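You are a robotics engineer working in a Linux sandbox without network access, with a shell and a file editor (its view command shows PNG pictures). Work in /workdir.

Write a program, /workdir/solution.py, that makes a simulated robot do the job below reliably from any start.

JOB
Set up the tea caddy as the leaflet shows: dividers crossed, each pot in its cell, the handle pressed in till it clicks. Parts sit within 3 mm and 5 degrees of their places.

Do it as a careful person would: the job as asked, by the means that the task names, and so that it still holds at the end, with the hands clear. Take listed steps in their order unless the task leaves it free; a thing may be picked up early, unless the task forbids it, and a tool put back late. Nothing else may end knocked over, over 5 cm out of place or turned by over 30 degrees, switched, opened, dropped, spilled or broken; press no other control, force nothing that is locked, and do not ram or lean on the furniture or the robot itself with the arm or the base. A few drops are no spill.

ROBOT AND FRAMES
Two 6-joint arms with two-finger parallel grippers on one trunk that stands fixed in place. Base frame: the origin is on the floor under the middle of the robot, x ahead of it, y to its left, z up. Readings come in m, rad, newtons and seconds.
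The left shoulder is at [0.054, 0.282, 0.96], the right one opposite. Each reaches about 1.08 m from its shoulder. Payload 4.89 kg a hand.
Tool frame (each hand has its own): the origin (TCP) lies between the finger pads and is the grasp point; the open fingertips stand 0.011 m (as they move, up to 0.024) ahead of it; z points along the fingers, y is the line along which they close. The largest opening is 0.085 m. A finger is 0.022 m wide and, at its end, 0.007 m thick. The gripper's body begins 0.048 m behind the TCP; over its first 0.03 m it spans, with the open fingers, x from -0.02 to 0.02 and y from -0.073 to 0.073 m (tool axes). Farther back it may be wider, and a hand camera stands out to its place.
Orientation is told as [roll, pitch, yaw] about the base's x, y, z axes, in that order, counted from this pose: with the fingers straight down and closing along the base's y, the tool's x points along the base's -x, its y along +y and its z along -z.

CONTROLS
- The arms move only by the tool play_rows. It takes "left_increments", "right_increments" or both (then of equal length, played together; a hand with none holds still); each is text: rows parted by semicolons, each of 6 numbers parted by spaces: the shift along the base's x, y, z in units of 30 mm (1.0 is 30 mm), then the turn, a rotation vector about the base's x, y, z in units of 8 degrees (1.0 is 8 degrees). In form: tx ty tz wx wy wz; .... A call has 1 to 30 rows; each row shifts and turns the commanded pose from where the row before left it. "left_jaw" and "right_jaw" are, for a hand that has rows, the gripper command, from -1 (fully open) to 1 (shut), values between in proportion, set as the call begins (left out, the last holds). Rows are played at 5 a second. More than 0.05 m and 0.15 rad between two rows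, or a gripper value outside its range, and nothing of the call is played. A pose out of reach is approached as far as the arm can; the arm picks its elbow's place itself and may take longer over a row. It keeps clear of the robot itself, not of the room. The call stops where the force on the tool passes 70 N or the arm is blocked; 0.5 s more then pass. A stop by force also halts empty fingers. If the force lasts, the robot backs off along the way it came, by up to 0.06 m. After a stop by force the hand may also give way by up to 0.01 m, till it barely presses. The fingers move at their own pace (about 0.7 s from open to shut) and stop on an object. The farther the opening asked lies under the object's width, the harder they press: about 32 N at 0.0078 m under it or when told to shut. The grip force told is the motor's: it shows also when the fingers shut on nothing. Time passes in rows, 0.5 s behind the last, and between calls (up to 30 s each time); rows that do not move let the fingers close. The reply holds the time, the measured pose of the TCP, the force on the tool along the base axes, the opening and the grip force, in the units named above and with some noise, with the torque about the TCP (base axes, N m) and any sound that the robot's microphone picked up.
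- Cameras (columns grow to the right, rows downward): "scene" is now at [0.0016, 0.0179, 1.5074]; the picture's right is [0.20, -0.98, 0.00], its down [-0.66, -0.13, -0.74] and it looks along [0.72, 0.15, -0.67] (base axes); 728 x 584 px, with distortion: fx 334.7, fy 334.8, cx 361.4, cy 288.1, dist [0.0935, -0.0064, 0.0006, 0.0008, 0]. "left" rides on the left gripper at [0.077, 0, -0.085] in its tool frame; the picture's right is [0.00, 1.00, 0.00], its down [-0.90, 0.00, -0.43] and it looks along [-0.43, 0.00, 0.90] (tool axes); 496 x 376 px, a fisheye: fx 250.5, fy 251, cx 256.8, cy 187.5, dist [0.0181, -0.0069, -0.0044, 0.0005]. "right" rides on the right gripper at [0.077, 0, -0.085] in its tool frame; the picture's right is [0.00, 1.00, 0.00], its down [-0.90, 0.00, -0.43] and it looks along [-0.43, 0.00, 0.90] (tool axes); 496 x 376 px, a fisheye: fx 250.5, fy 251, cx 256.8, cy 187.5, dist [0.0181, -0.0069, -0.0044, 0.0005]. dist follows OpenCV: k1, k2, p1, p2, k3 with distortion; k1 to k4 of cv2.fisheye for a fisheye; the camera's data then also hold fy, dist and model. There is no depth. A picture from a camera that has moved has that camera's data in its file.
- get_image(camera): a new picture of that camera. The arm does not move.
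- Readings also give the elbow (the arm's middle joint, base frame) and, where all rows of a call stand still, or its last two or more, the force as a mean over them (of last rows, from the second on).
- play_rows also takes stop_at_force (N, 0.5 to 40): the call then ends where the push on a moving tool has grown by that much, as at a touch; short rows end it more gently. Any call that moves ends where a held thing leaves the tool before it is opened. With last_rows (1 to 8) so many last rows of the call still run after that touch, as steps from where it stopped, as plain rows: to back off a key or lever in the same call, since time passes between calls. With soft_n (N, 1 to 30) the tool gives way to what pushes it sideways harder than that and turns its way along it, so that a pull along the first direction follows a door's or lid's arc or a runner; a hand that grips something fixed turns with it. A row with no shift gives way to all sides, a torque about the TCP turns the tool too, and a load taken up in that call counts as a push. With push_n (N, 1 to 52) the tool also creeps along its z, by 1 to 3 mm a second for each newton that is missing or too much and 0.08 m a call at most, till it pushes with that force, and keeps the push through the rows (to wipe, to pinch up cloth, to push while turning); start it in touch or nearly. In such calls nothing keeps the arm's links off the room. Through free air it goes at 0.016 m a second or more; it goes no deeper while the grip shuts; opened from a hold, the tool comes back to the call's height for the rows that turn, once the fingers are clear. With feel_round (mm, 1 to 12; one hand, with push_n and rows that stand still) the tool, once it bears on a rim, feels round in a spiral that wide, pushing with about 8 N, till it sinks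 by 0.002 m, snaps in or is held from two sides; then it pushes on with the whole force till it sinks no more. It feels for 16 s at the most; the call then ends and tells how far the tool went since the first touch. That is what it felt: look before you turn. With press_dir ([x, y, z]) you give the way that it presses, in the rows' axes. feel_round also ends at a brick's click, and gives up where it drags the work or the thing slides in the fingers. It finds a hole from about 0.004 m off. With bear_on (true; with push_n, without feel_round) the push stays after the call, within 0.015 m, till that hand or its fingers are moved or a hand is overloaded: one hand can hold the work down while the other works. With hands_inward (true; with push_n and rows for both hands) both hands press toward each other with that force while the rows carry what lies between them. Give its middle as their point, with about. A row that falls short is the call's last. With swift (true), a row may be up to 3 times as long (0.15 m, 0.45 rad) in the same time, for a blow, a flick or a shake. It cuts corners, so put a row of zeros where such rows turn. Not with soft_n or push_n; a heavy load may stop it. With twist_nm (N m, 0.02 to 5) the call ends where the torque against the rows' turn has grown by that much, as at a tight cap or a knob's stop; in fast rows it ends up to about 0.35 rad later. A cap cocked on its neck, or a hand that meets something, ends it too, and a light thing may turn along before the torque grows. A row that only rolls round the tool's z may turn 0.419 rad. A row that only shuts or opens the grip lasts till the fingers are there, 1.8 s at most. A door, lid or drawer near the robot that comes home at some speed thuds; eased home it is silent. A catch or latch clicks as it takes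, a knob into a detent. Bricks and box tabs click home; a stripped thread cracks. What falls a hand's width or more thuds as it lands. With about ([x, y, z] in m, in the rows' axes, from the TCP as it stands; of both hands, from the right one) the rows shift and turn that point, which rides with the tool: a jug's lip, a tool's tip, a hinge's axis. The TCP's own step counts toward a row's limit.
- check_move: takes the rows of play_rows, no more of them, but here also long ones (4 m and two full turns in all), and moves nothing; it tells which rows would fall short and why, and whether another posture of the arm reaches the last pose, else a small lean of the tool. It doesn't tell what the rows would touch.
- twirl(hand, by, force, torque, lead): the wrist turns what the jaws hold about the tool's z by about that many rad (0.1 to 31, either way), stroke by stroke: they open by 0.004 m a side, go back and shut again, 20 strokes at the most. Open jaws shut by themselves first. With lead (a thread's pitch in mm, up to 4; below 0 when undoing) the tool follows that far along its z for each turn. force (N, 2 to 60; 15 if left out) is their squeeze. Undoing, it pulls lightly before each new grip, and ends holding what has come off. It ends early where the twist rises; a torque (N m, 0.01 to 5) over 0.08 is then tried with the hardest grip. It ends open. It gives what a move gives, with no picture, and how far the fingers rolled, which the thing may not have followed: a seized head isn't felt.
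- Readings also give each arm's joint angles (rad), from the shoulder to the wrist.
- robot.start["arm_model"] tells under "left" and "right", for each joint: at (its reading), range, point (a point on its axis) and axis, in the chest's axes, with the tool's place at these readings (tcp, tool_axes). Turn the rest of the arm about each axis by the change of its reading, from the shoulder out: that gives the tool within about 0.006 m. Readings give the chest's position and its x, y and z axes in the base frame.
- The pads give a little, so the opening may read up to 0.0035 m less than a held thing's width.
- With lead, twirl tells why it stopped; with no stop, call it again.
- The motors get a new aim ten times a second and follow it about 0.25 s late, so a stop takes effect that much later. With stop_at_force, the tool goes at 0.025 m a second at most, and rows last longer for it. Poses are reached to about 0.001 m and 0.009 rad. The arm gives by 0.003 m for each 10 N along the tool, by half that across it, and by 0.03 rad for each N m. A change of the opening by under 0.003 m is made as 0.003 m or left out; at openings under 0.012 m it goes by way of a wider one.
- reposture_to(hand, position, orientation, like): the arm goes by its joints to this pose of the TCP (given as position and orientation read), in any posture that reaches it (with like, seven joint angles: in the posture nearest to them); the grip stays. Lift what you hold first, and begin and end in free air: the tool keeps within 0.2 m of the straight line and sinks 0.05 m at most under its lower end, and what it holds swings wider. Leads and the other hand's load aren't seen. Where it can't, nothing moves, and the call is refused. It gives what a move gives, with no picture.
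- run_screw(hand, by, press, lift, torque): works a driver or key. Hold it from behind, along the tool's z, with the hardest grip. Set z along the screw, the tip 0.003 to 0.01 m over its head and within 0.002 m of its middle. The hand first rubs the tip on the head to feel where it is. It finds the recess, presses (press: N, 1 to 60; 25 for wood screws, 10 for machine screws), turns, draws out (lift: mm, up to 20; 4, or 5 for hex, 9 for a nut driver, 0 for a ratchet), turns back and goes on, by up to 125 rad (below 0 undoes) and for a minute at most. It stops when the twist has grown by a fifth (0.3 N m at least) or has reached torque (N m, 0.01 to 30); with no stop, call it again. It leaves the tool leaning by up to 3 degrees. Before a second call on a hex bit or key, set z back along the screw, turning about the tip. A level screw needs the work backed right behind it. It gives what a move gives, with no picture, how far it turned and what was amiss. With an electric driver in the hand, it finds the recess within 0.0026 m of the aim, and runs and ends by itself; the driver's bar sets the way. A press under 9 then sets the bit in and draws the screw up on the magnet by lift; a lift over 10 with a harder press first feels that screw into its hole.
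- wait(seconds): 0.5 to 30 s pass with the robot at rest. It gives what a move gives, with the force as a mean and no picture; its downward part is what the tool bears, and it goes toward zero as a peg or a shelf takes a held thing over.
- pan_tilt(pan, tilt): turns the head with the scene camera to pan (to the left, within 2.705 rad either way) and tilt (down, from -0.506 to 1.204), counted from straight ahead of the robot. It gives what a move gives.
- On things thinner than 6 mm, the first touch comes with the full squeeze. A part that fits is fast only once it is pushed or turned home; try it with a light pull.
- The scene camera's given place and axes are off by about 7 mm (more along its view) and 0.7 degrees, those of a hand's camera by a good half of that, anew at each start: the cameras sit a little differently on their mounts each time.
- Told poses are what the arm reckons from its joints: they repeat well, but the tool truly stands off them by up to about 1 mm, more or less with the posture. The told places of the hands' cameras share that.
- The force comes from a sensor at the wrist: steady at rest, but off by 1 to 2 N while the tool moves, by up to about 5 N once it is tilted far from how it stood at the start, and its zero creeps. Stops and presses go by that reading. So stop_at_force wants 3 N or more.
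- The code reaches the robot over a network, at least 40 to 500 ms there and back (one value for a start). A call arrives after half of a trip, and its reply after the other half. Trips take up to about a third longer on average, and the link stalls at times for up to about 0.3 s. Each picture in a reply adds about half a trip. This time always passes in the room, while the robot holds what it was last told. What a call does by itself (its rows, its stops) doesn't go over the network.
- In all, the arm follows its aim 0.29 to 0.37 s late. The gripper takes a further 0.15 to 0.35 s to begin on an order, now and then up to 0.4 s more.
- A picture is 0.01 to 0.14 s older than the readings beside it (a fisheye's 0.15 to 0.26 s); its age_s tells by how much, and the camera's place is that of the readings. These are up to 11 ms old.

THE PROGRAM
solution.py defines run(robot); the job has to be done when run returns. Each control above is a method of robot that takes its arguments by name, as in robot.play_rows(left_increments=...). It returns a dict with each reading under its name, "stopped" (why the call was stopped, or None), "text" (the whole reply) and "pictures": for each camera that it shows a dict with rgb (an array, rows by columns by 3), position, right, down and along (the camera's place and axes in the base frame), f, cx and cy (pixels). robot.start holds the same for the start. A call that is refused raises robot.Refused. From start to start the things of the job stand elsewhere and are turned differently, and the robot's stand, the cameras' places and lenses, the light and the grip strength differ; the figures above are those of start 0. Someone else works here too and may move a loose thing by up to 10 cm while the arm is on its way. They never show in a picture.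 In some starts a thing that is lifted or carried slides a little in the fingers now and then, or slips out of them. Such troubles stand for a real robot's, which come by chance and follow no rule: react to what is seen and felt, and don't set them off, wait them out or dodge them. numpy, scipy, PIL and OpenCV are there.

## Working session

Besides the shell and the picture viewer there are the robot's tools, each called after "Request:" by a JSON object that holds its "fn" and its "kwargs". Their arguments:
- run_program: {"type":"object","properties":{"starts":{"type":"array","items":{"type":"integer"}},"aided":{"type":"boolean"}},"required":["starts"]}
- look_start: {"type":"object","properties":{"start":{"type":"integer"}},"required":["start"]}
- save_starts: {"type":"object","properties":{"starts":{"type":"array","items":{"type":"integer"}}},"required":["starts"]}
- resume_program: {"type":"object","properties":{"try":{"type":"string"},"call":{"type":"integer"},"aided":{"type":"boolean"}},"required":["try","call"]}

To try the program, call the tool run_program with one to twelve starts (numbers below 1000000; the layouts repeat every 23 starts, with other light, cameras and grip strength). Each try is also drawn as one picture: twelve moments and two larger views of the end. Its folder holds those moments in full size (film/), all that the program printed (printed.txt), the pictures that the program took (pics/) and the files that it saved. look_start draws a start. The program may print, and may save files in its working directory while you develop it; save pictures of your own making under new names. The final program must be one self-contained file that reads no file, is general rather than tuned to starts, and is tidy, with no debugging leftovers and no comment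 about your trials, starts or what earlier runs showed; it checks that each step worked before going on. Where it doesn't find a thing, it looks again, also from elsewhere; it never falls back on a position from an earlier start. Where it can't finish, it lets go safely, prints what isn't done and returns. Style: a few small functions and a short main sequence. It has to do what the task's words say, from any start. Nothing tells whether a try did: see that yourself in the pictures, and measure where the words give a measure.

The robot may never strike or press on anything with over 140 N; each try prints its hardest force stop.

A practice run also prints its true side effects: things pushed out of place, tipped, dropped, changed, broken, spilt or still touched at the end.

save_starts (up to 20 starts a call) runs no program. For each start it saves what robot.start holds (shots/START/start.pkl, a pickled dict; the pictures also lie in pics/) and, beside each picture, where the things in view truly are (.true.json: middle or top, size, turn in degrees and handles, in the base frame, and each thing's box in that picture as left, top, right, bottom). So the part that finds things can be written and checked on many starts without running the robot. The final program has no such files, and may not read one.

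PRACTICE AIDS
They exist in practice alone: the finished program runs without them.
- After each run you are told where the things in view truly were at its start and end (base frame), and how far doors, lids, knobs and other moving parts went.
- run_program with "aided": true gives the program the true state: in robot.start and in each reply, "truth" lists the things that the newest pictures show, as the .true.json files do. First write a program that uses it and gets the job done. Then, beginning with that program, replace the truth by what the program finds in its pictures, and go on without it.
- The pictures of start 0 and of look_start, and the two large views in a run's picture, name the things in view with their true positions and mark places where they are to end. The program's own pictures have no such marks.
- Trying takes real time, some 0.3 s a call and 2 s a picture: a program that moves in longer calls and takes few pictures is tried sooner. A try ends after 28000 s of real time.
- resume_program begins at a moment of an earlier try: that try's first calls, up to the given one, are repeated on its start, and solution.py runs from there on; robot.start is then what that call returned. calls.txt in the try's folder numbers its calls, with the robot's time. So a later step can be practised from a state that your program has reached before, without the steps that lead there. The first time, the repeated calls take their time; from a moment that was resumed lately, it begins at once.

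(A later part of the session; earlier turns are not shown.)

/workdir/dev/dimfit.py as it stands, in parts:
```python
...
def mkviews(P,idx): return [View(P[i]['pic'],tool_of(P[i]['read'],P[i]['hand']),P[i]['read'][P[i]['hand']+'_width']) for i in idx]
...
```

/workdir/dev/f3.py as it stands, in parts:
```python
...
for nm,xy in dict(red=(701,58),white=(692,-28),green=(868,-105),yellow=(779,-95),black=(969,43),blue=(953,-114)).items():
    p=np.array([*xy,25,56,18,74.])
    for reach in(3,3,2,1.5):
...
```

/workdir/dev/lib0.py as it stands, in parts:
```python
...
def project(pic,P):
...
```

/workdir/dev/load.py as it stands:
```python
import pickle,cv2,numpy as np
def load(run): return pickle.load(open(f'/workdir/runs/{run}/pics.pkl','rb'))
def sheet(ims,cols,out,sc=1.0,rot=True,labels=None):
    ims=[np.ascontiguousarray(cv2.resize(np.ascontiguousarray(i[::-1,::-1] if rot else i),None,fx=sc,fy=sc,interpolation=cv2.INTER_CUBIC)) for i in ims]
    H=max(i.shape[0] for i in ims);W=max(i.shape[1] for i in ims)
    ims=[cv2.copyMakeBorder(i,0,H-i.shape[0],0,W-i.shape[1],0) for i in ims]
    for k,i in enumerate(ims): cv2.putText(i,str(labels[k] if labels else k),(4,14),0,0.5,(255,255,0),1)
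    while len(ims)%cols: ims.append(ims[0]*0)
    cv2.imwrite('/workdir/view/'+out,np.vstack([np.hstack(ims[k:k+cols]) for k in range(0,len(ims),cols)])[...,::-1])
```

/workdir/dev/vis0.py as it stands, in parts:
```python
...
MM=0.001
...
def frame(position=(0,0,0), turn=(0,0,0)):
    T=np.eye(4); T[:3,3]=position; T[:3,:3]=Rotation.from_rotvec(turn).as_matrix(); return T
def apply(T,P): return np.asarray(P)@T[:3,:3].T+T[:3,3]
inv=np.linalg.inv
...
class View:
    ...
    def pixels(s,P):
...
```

View /workdir/view/a.png

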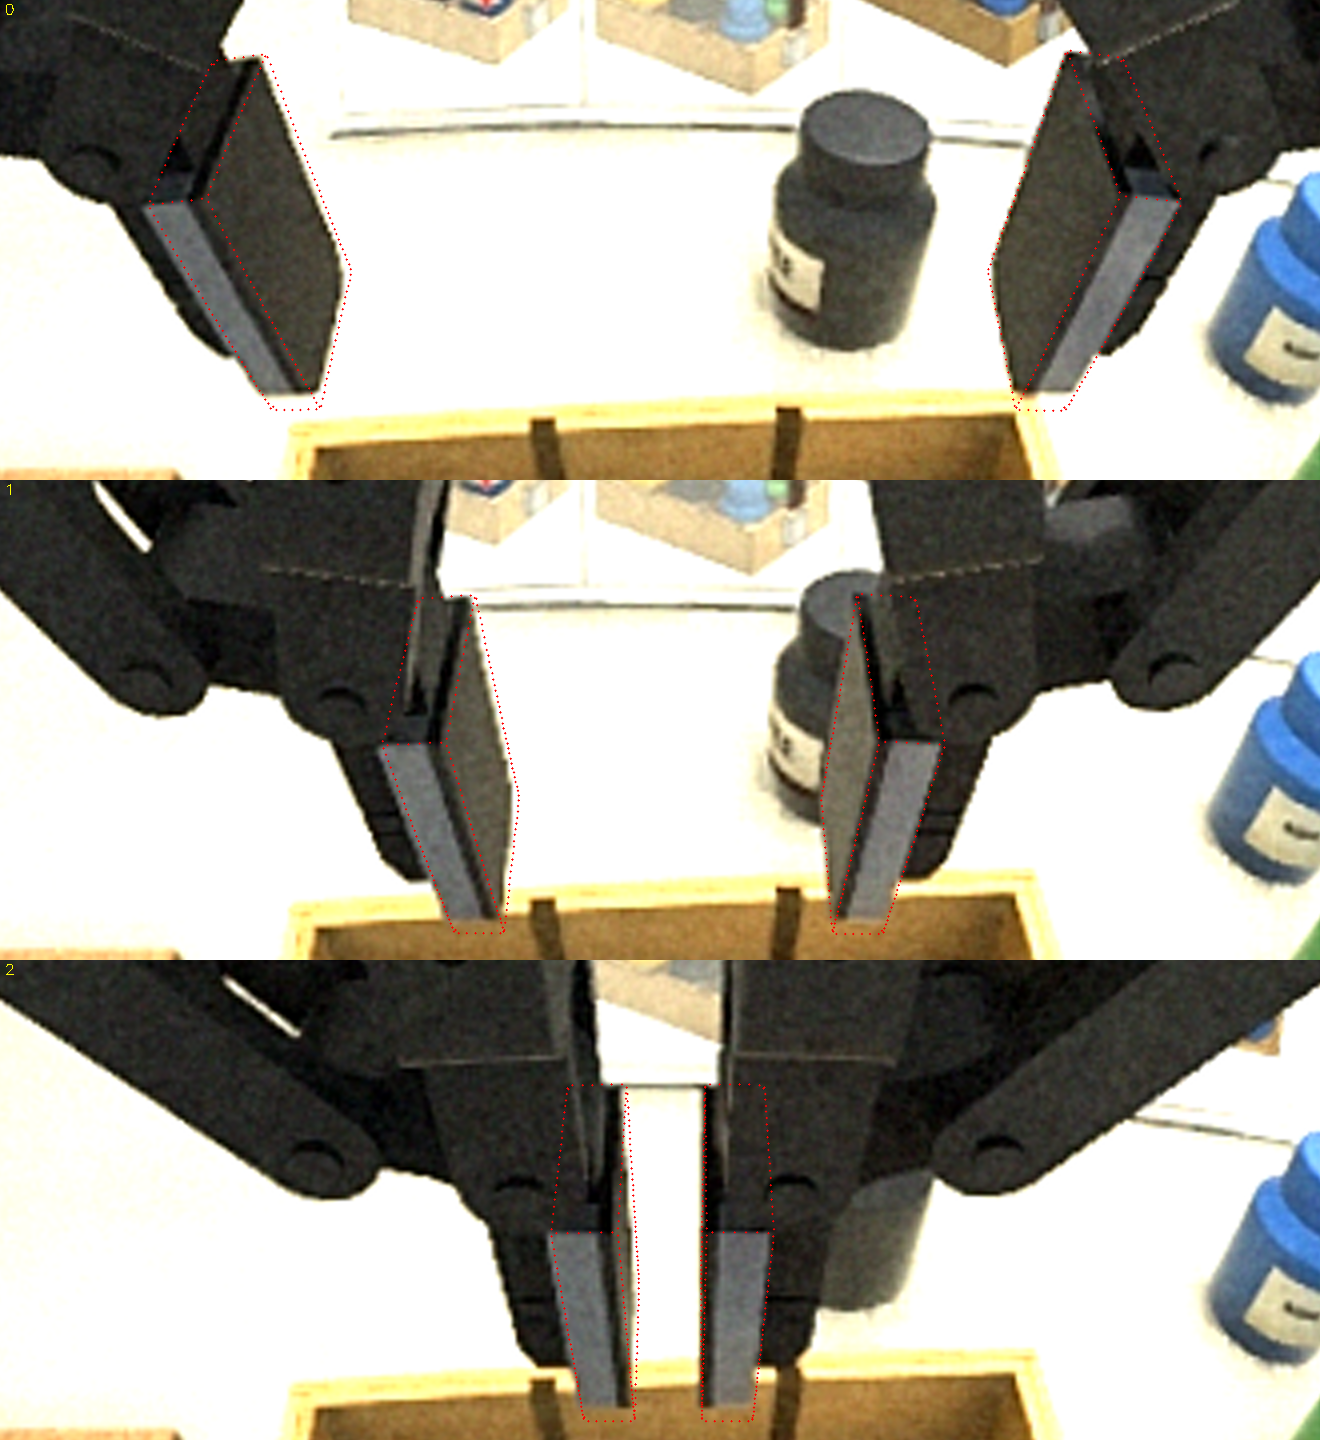

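View /workdir/view/b.png

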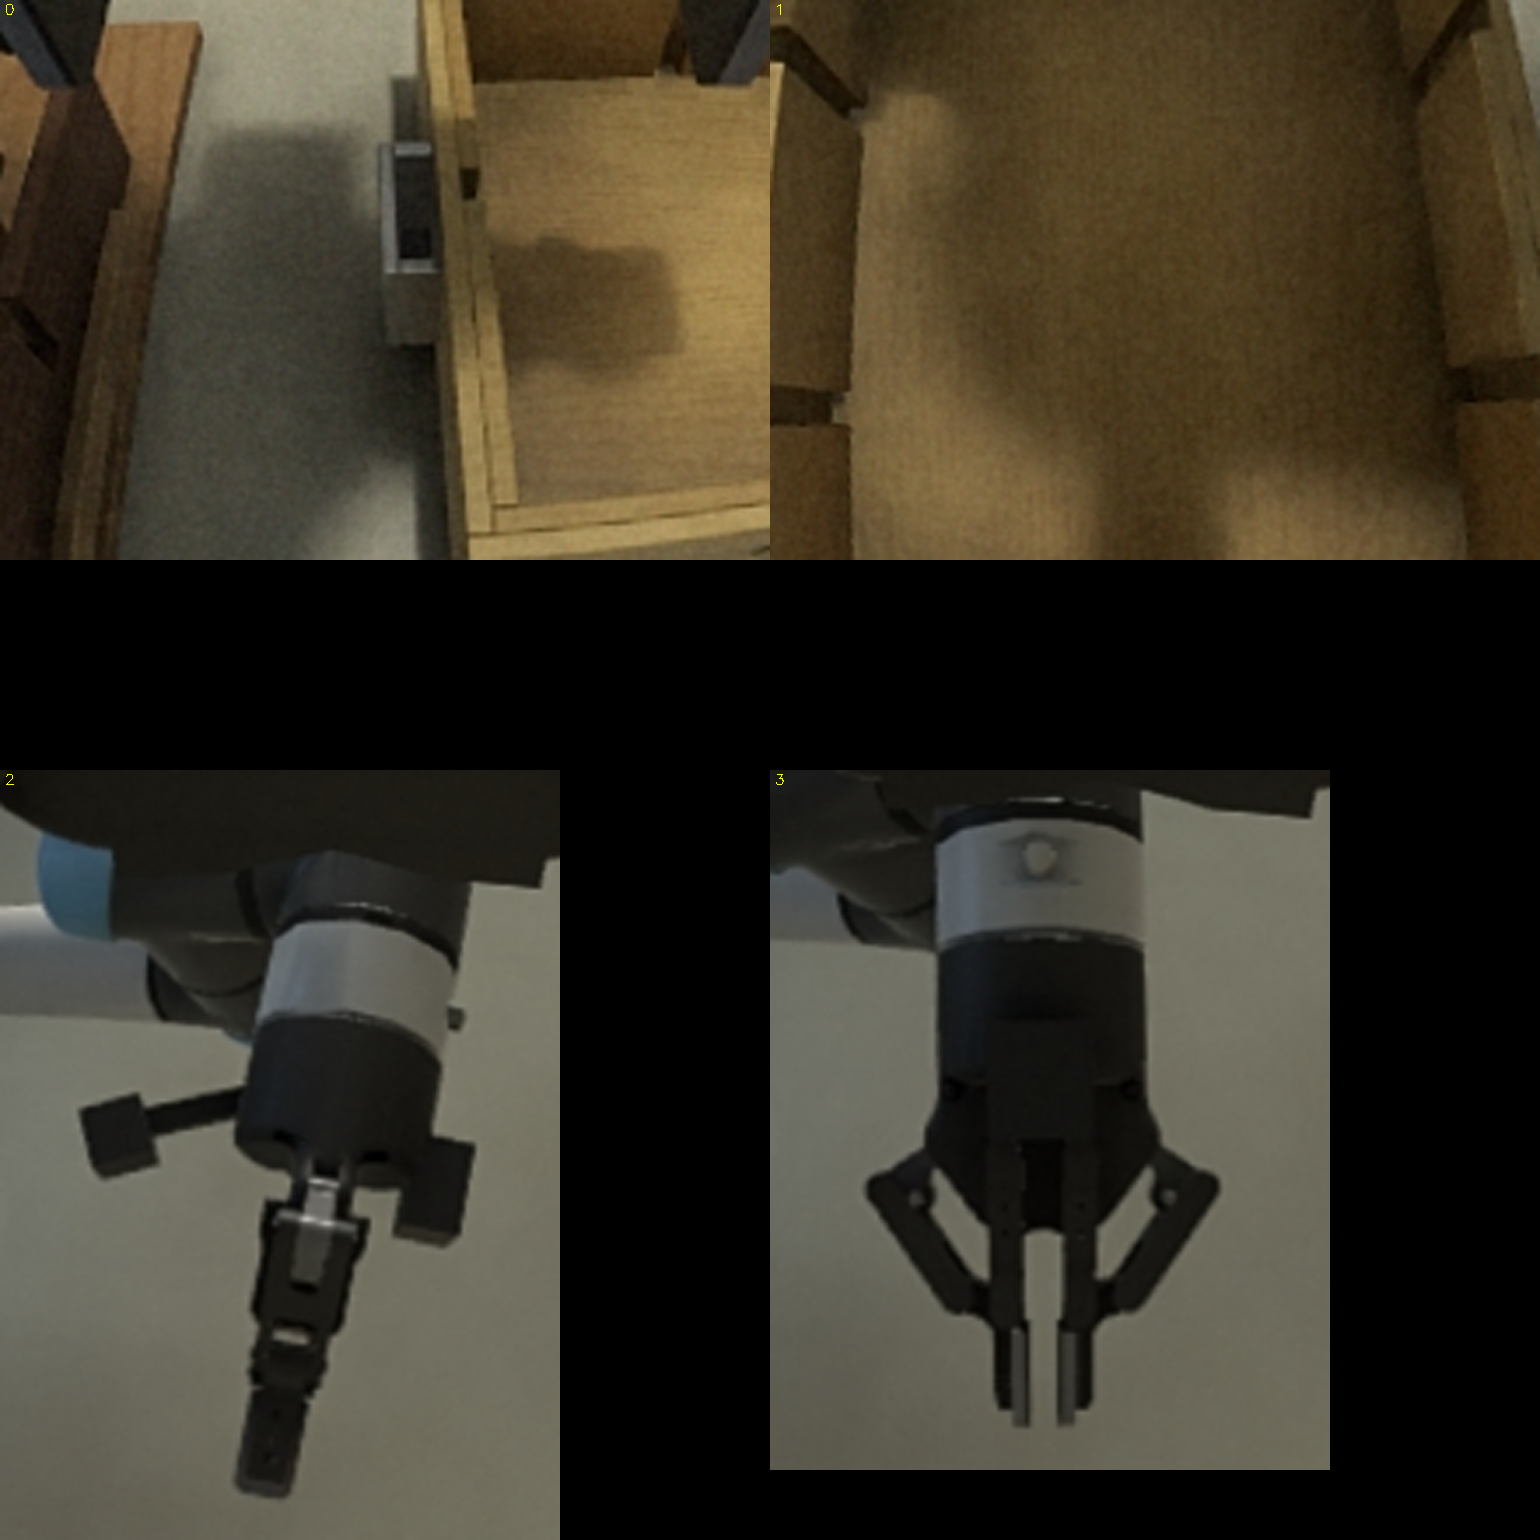

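```bash
cd /workdir/dev; sed -i 's/p=np.array(\[\*xy,25,56,18,74.\])/p=np.array([*xy,25,60,18,74.])/' f3.py; python3 f3.py | head -6; cat > col.py <<'E'
from vis0 import *
from lib0 import project
import pickle,json,collections
S=collections.defaultdict(list)
for s in range(23):
    d=pickle.load(open(f'../shots/{s}/start.pkl','rb'))
    for cam in('scene','left','right'):
        p=d['pictures'][cam]; th=json.load(open(f'../shots/{s}/pics/000_{cam}.true.json'))['things']
        cad=[t for t in th if t['name']=='tea caddy']
        if not cad: continue
        im=cv2.GaussianBlur(p['rgb'].astype(np.float32),(0,0),0.7)+4
        def get(P):
            uv=project(p,np.array(P,float).reshape(-1,3)).astype(np.float32); return cv2.remap(im,uv[:,:1],uv[:,1:],cv2.INTER_LINEAR)[:,0]
        c=np.array(cad[0]['centre']); g=np.mgrid[-0.2:0.2:0.01,-0.25:0.25:0.01].reshape(2,-1).T+c[:2]
        v=get(np.c_[g,np.full(len(g),.74)]); v=v[v.sum(1)>np.percentile(v.sum(1),50)]; tab=np.median(v,0)
        f=lambda v:[np.log(v[0]/v[1]),np.log(v[2]/v[1]),np.log(v.mean())]
        S['table',cam=='scene'].append(f(tab)); S['all',cam=='scene'].append(f(np.median(im.reshape(-1,3),0)/tab))
        for t in th:
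            if 'size' in t:
                x0,y0,x1,y1=t['box']; 
                if 'handle' in t['name']: continue
                if 'pot' in t['name']:
                    S[t['name']+' top',cam=='scene'].append(f(im[int(y0+(y1-y0)*(0.3 if cam=='scene' else 0.6)),(x0+x1)//2]/tab))
                S[t['name'],cam=='scene'].append(f(im[min((y0+y1)//2+(3 if cam=='scene' else 0),im.shape[0]-1),(x0+x1)//2]/tab))
for k in sorted(S):
    a=np.array(S[k]); print('%-28s'%k[0],'scene' if k[1] else 'hand ',len(a),*[np.percentile(a[:,i],[15,50,85]).round(2) for i in range(3)])
E
python3 col.py
```

```text
red [701.   58.   24.9  48.1  18.2  73.4] 13 0.34325493945698177
white [692.2 -27.8  24.4  63.8  18.6  73. ] 8 0.31381767268900296
green [ 868.3 -104.6   24.6   61.8   18.7   73.6] 6 0.2879900254185257
yellow [779.5 -94.8  24.6  63.   18.8  73.5] 6 0.286210940179338
black [969.   43.6  24.4  61.7  18.6  73.9] 8 0.35376070180328567
blue [ 953.2 -113.9   24.7   59.9   18.7   74. ] 5 0.1947343444295616Traceback (most recent call last):
  File "/workdir/dev/col.py", line 20, in <module>
    x0,y0,x1,y1=t['box'];
                ~^^^^^^^
KeyError: 'box'
```

```bash
cd /workdir/dev; sed -i "s/if 'size' in t:/if 'size' in t and 'box' in t:/" col.py; python3 col.py | grep -v -e rack -e divider; cat > f4.py <<'E'
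from dimfit import *
P=load('005_start3')
c=pickle.load(open('caddy.par','rb'))
F=frame([c['cx']*MM,c['cy']*MM,c['cz']*MM],[c['ax']*MM,c['ay']*MM,c['az']*MM])
ims=[]
for i,xy in((13,(779.5,-95)),(13,(868.3,-104.6)),(3,(701,58)),(13,(701,58))):
    v=mkviews(P,[i])[0]; C=inv(v.told@F)
    a=np.linspace(0,2*np.pi,40,endpoint=False); ring=np.c_[np.cos(a),np.sin(a),0*a]
    im=cv2.resize(np.clip(v.img*1.6,0,255).astype(np.uint8),None,fx=6,fy=6,interpolation=cv2.INTER_CUBIC)
    for r,z,col in((25,0,(0,255,255)),(25,56,(255,0,255)),(18.8,60,(0,0,255)),(18.8,74,(255,255,255))):
        for q in v.pixels(apply(C,(ring*r+[*xy,740.4+z])*MM)): cv2.circle(im,tuple(np.round((q+0.5)*6-0.5).astype(int)),1,col,-1)
    u=(v.pixels(apply(C,np.array([*xy,780])*MM))*6).astype(int)
    ims.append(im[max(0,u[1]-330):u[1]+330,max(0,u[0]-330):u[0]+330])
sheet(ims,2,'a.png',1)
E
python3 f4.py
```

```text
Traceback (most recent call last):
  File "/workdir/dev/col.py", line 24, in <module>
    S[t['name'],cam=='scene'].append(f(im[min((y0+y1)//2+(3 if cam=='scene' else 0),im.shape[0]-1),(x0+x1)//2]/tab))
                                       ~~^^^^^^^^^^^^^^^^^^^^^^^^^^^^^^^^^^^^^^^^^^^^^^^^^^^^^^^^^^^^^^^^^^^^^
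IndexError: index 499 is out of bounds for axis 1 with size 496
```

View /workdir/view/a.png

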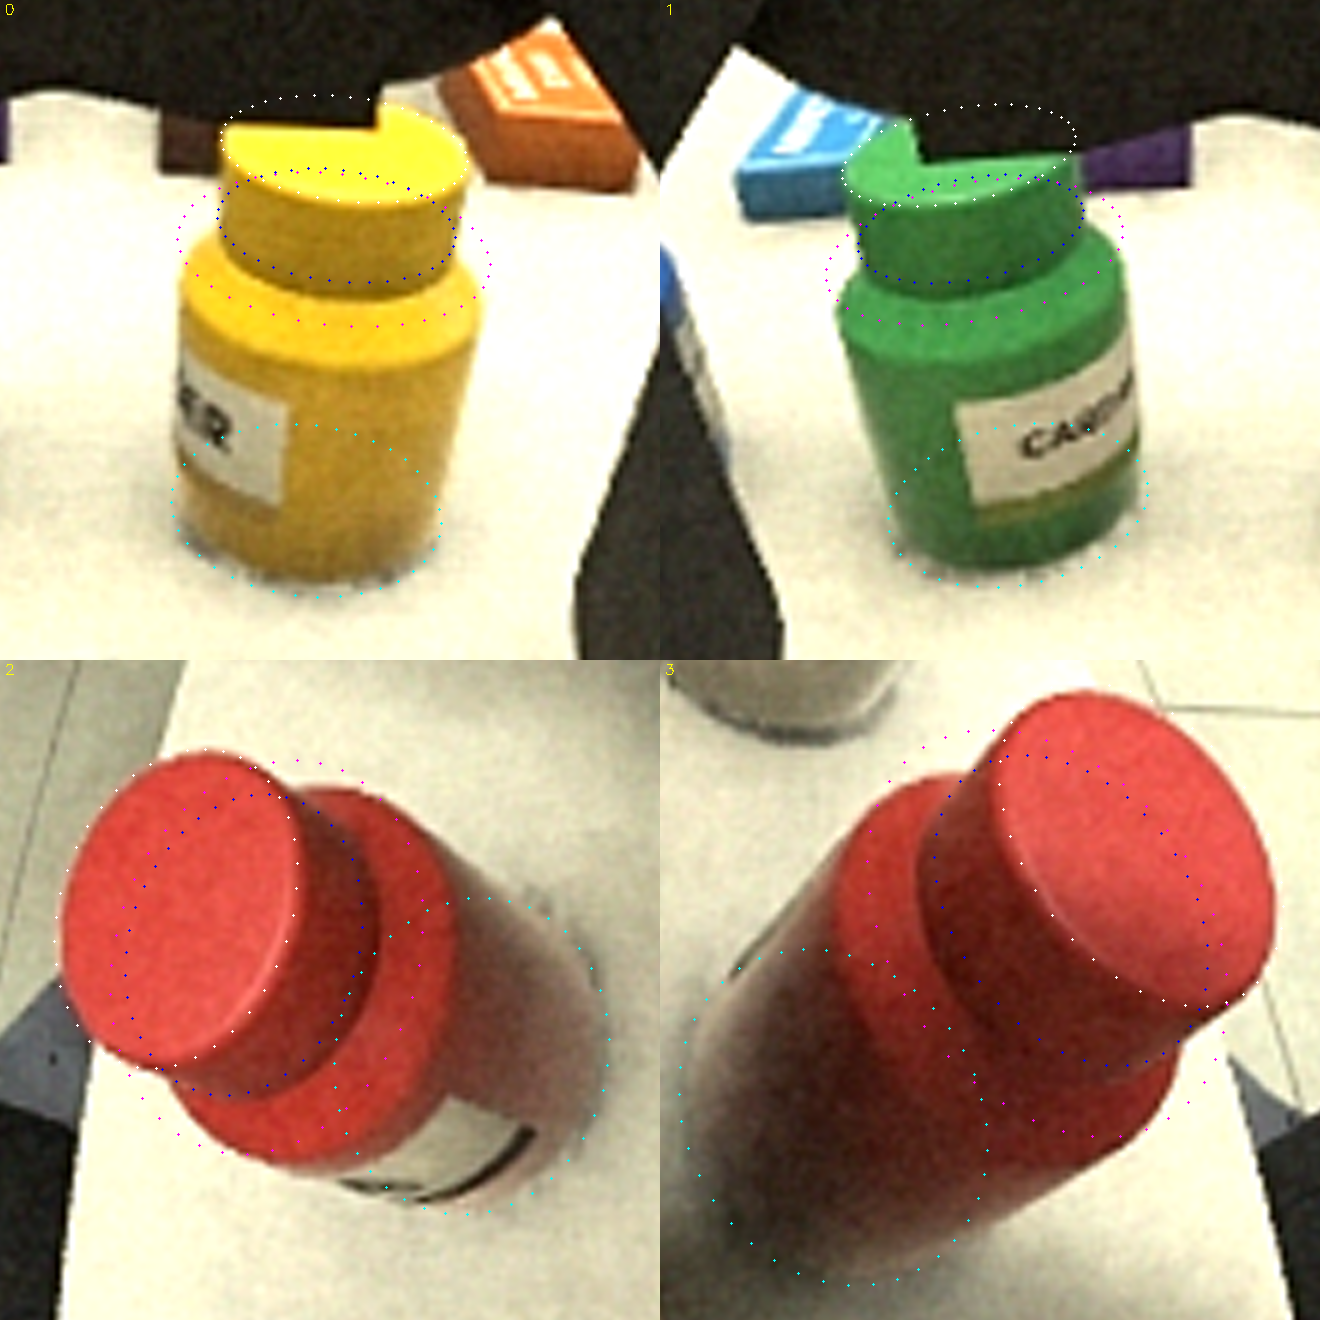

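```bash
cd /workdir/dev; sed -i "s/if 'handle' in t\['name'\]: continue/if 'handle' in t['name'] or x1>=im.shape[1] or y1>=im.shape[0] or x0<0 or y0<0: continue/" col.py; python3 col.py | grep -v -e "rack" -e "long div" -e "pot  "; python3 - <<'E'
from dimfit import *
import glob
ims=[pickle.load(open(f'../shots/{s}/start.pkl','rb'))['pictures'] for s in (1,2,7,9,13,18,21,22)]
sheet([p[c]['rgb'] for p in ims for c in('left','right')],4,'a.png',0.8,labels=[f'{s}{c}' for s in (1,2,7,9,13,18,21,22) for c in 'LR'])
E
```

```text
all                          hand  46 [-0.04 -0.02 -0.01] [-0.06 -0.03  0.01] [-0.47 -0.43 -0.35]
all                          scene 23 [-0.08 -0.06 -0.05] [0.06 0.08 0.09] [-0.44 -0.42 -0.4 ]
cardamom pot top             hand  42 [-0.73 -0.68 -0.54] [-0.56 -0.51 -0.32] [-1.21 -1.01 -0.49]
cardamom pot top             scene 23 [-0.7  -0.62 -0.57] [-0.46 -0.37 -0.33] [-0.88 -0.67 -0.53]
chai carton                  hand  36 [0.26 0.34 0.49] [-0.69 -0.4  -0.24] [-0.31 -0.2  -0.04]
chai carton                  scene 21 [0.35 0.4  0.45] [-0.47 -0.41 -0.26] [-0.8  -0.55 -0.32]
cocoa carton                 hand  41 [0.22 0.32 0.37] [-0.27 -0.19 -0.07] [-0.9  -0.8  -0.58]
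cocoa carton                 scene 21 [0.14 0.17 0.2 ] [-0.19 -0.1  -0.04] [-1.25 -1.07 -0.83]
coffee pot top               hand  41 [-0.07 -0.03  0.  ] [0.02 0.08 0.12] [-1.67 -1.58 -1.44]
coffee pot top               scene 23 [-0.06 -0.04 -0.02] [0.08 0.12 0.14] [-1.48 -1.32 -1.03]
ginger pot top               hand  42 [0.14 0.18 0.22] [-1.64 -1.3  -0.76] [-0.88 -0.65 -0.26]
ginger pot top               scene 23 [0.12 0.14 0.16] [-0.97 -0.85 -0.82] [-0.44 -0.2  -0.14]
milk powder pot top          hand  36 [-0.55 -0.5  -0.38] [0.53 0.59 0.66] [-1.01 -0.87 -0.46]
milk powder pot top          scene 23 [-0.52 -0.45 -0.43] [0.58 0.6  0.63] [-0.75 -0.49 -0.37]
short divider                hand  86 [0.25 0.3  0.37] [-0.36 -0.25 -0.17] [-1.9 -1.5 -1.2]
short divider                scene 44 [0.21 0.26 0.31] [-0.3  -0.24 -0.2 ] [-1.59 -1.17 -0.97]
sugar pot top                hand  41 [-0.05 -0.03 -0.01] [0.02 0.08 0.11] [-0.33 -0.2   0.02]
sugar pot top                scene 23 [-0.05 -0.04 -0.04] [0.08 0.1  0.12] [-0.17  0.    0.17]
table                        hand  46 [0.05 0.09 0.12] [-0.26 -0.22 -0.16] [4.99 5.13 5.24]
table                        scene 23 [0.03 0.09 0.11] [-0.25 -0.22 -0.16] [4.94 5.06 5.16]
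tea caddy                    hand  45 [-0.02  0.15  0.16] [-0.4  -0.37 -0.01] [-1.52 -0.25 -0.19]
tea caddy                    scene 23 [0.16 0.17 0.17] [-0.4  -0.39 -0.37] [-0.24 -0.21 -0.19]
tea pot top                  hand  41 [0.81 0.97 1.06] [-0.14 -0.07  0.02] [-1.16 -1.02 -0.72]
tea pot top                  scene 23 [0.74 0.87 1.  ] [-0.06  0.01  0.06] [-1.01 -0.81 -0.57]
toffee carton                hand  22 [0.15 0.23 0.34] [0.51 0.62 0.77] [-0.5  -0.35 -0.21]
toffee carton                scene 11 [0.11 0.13 0.16] [0.24 0.32 0.41] [-0.96 -0.87 -0.72]
```

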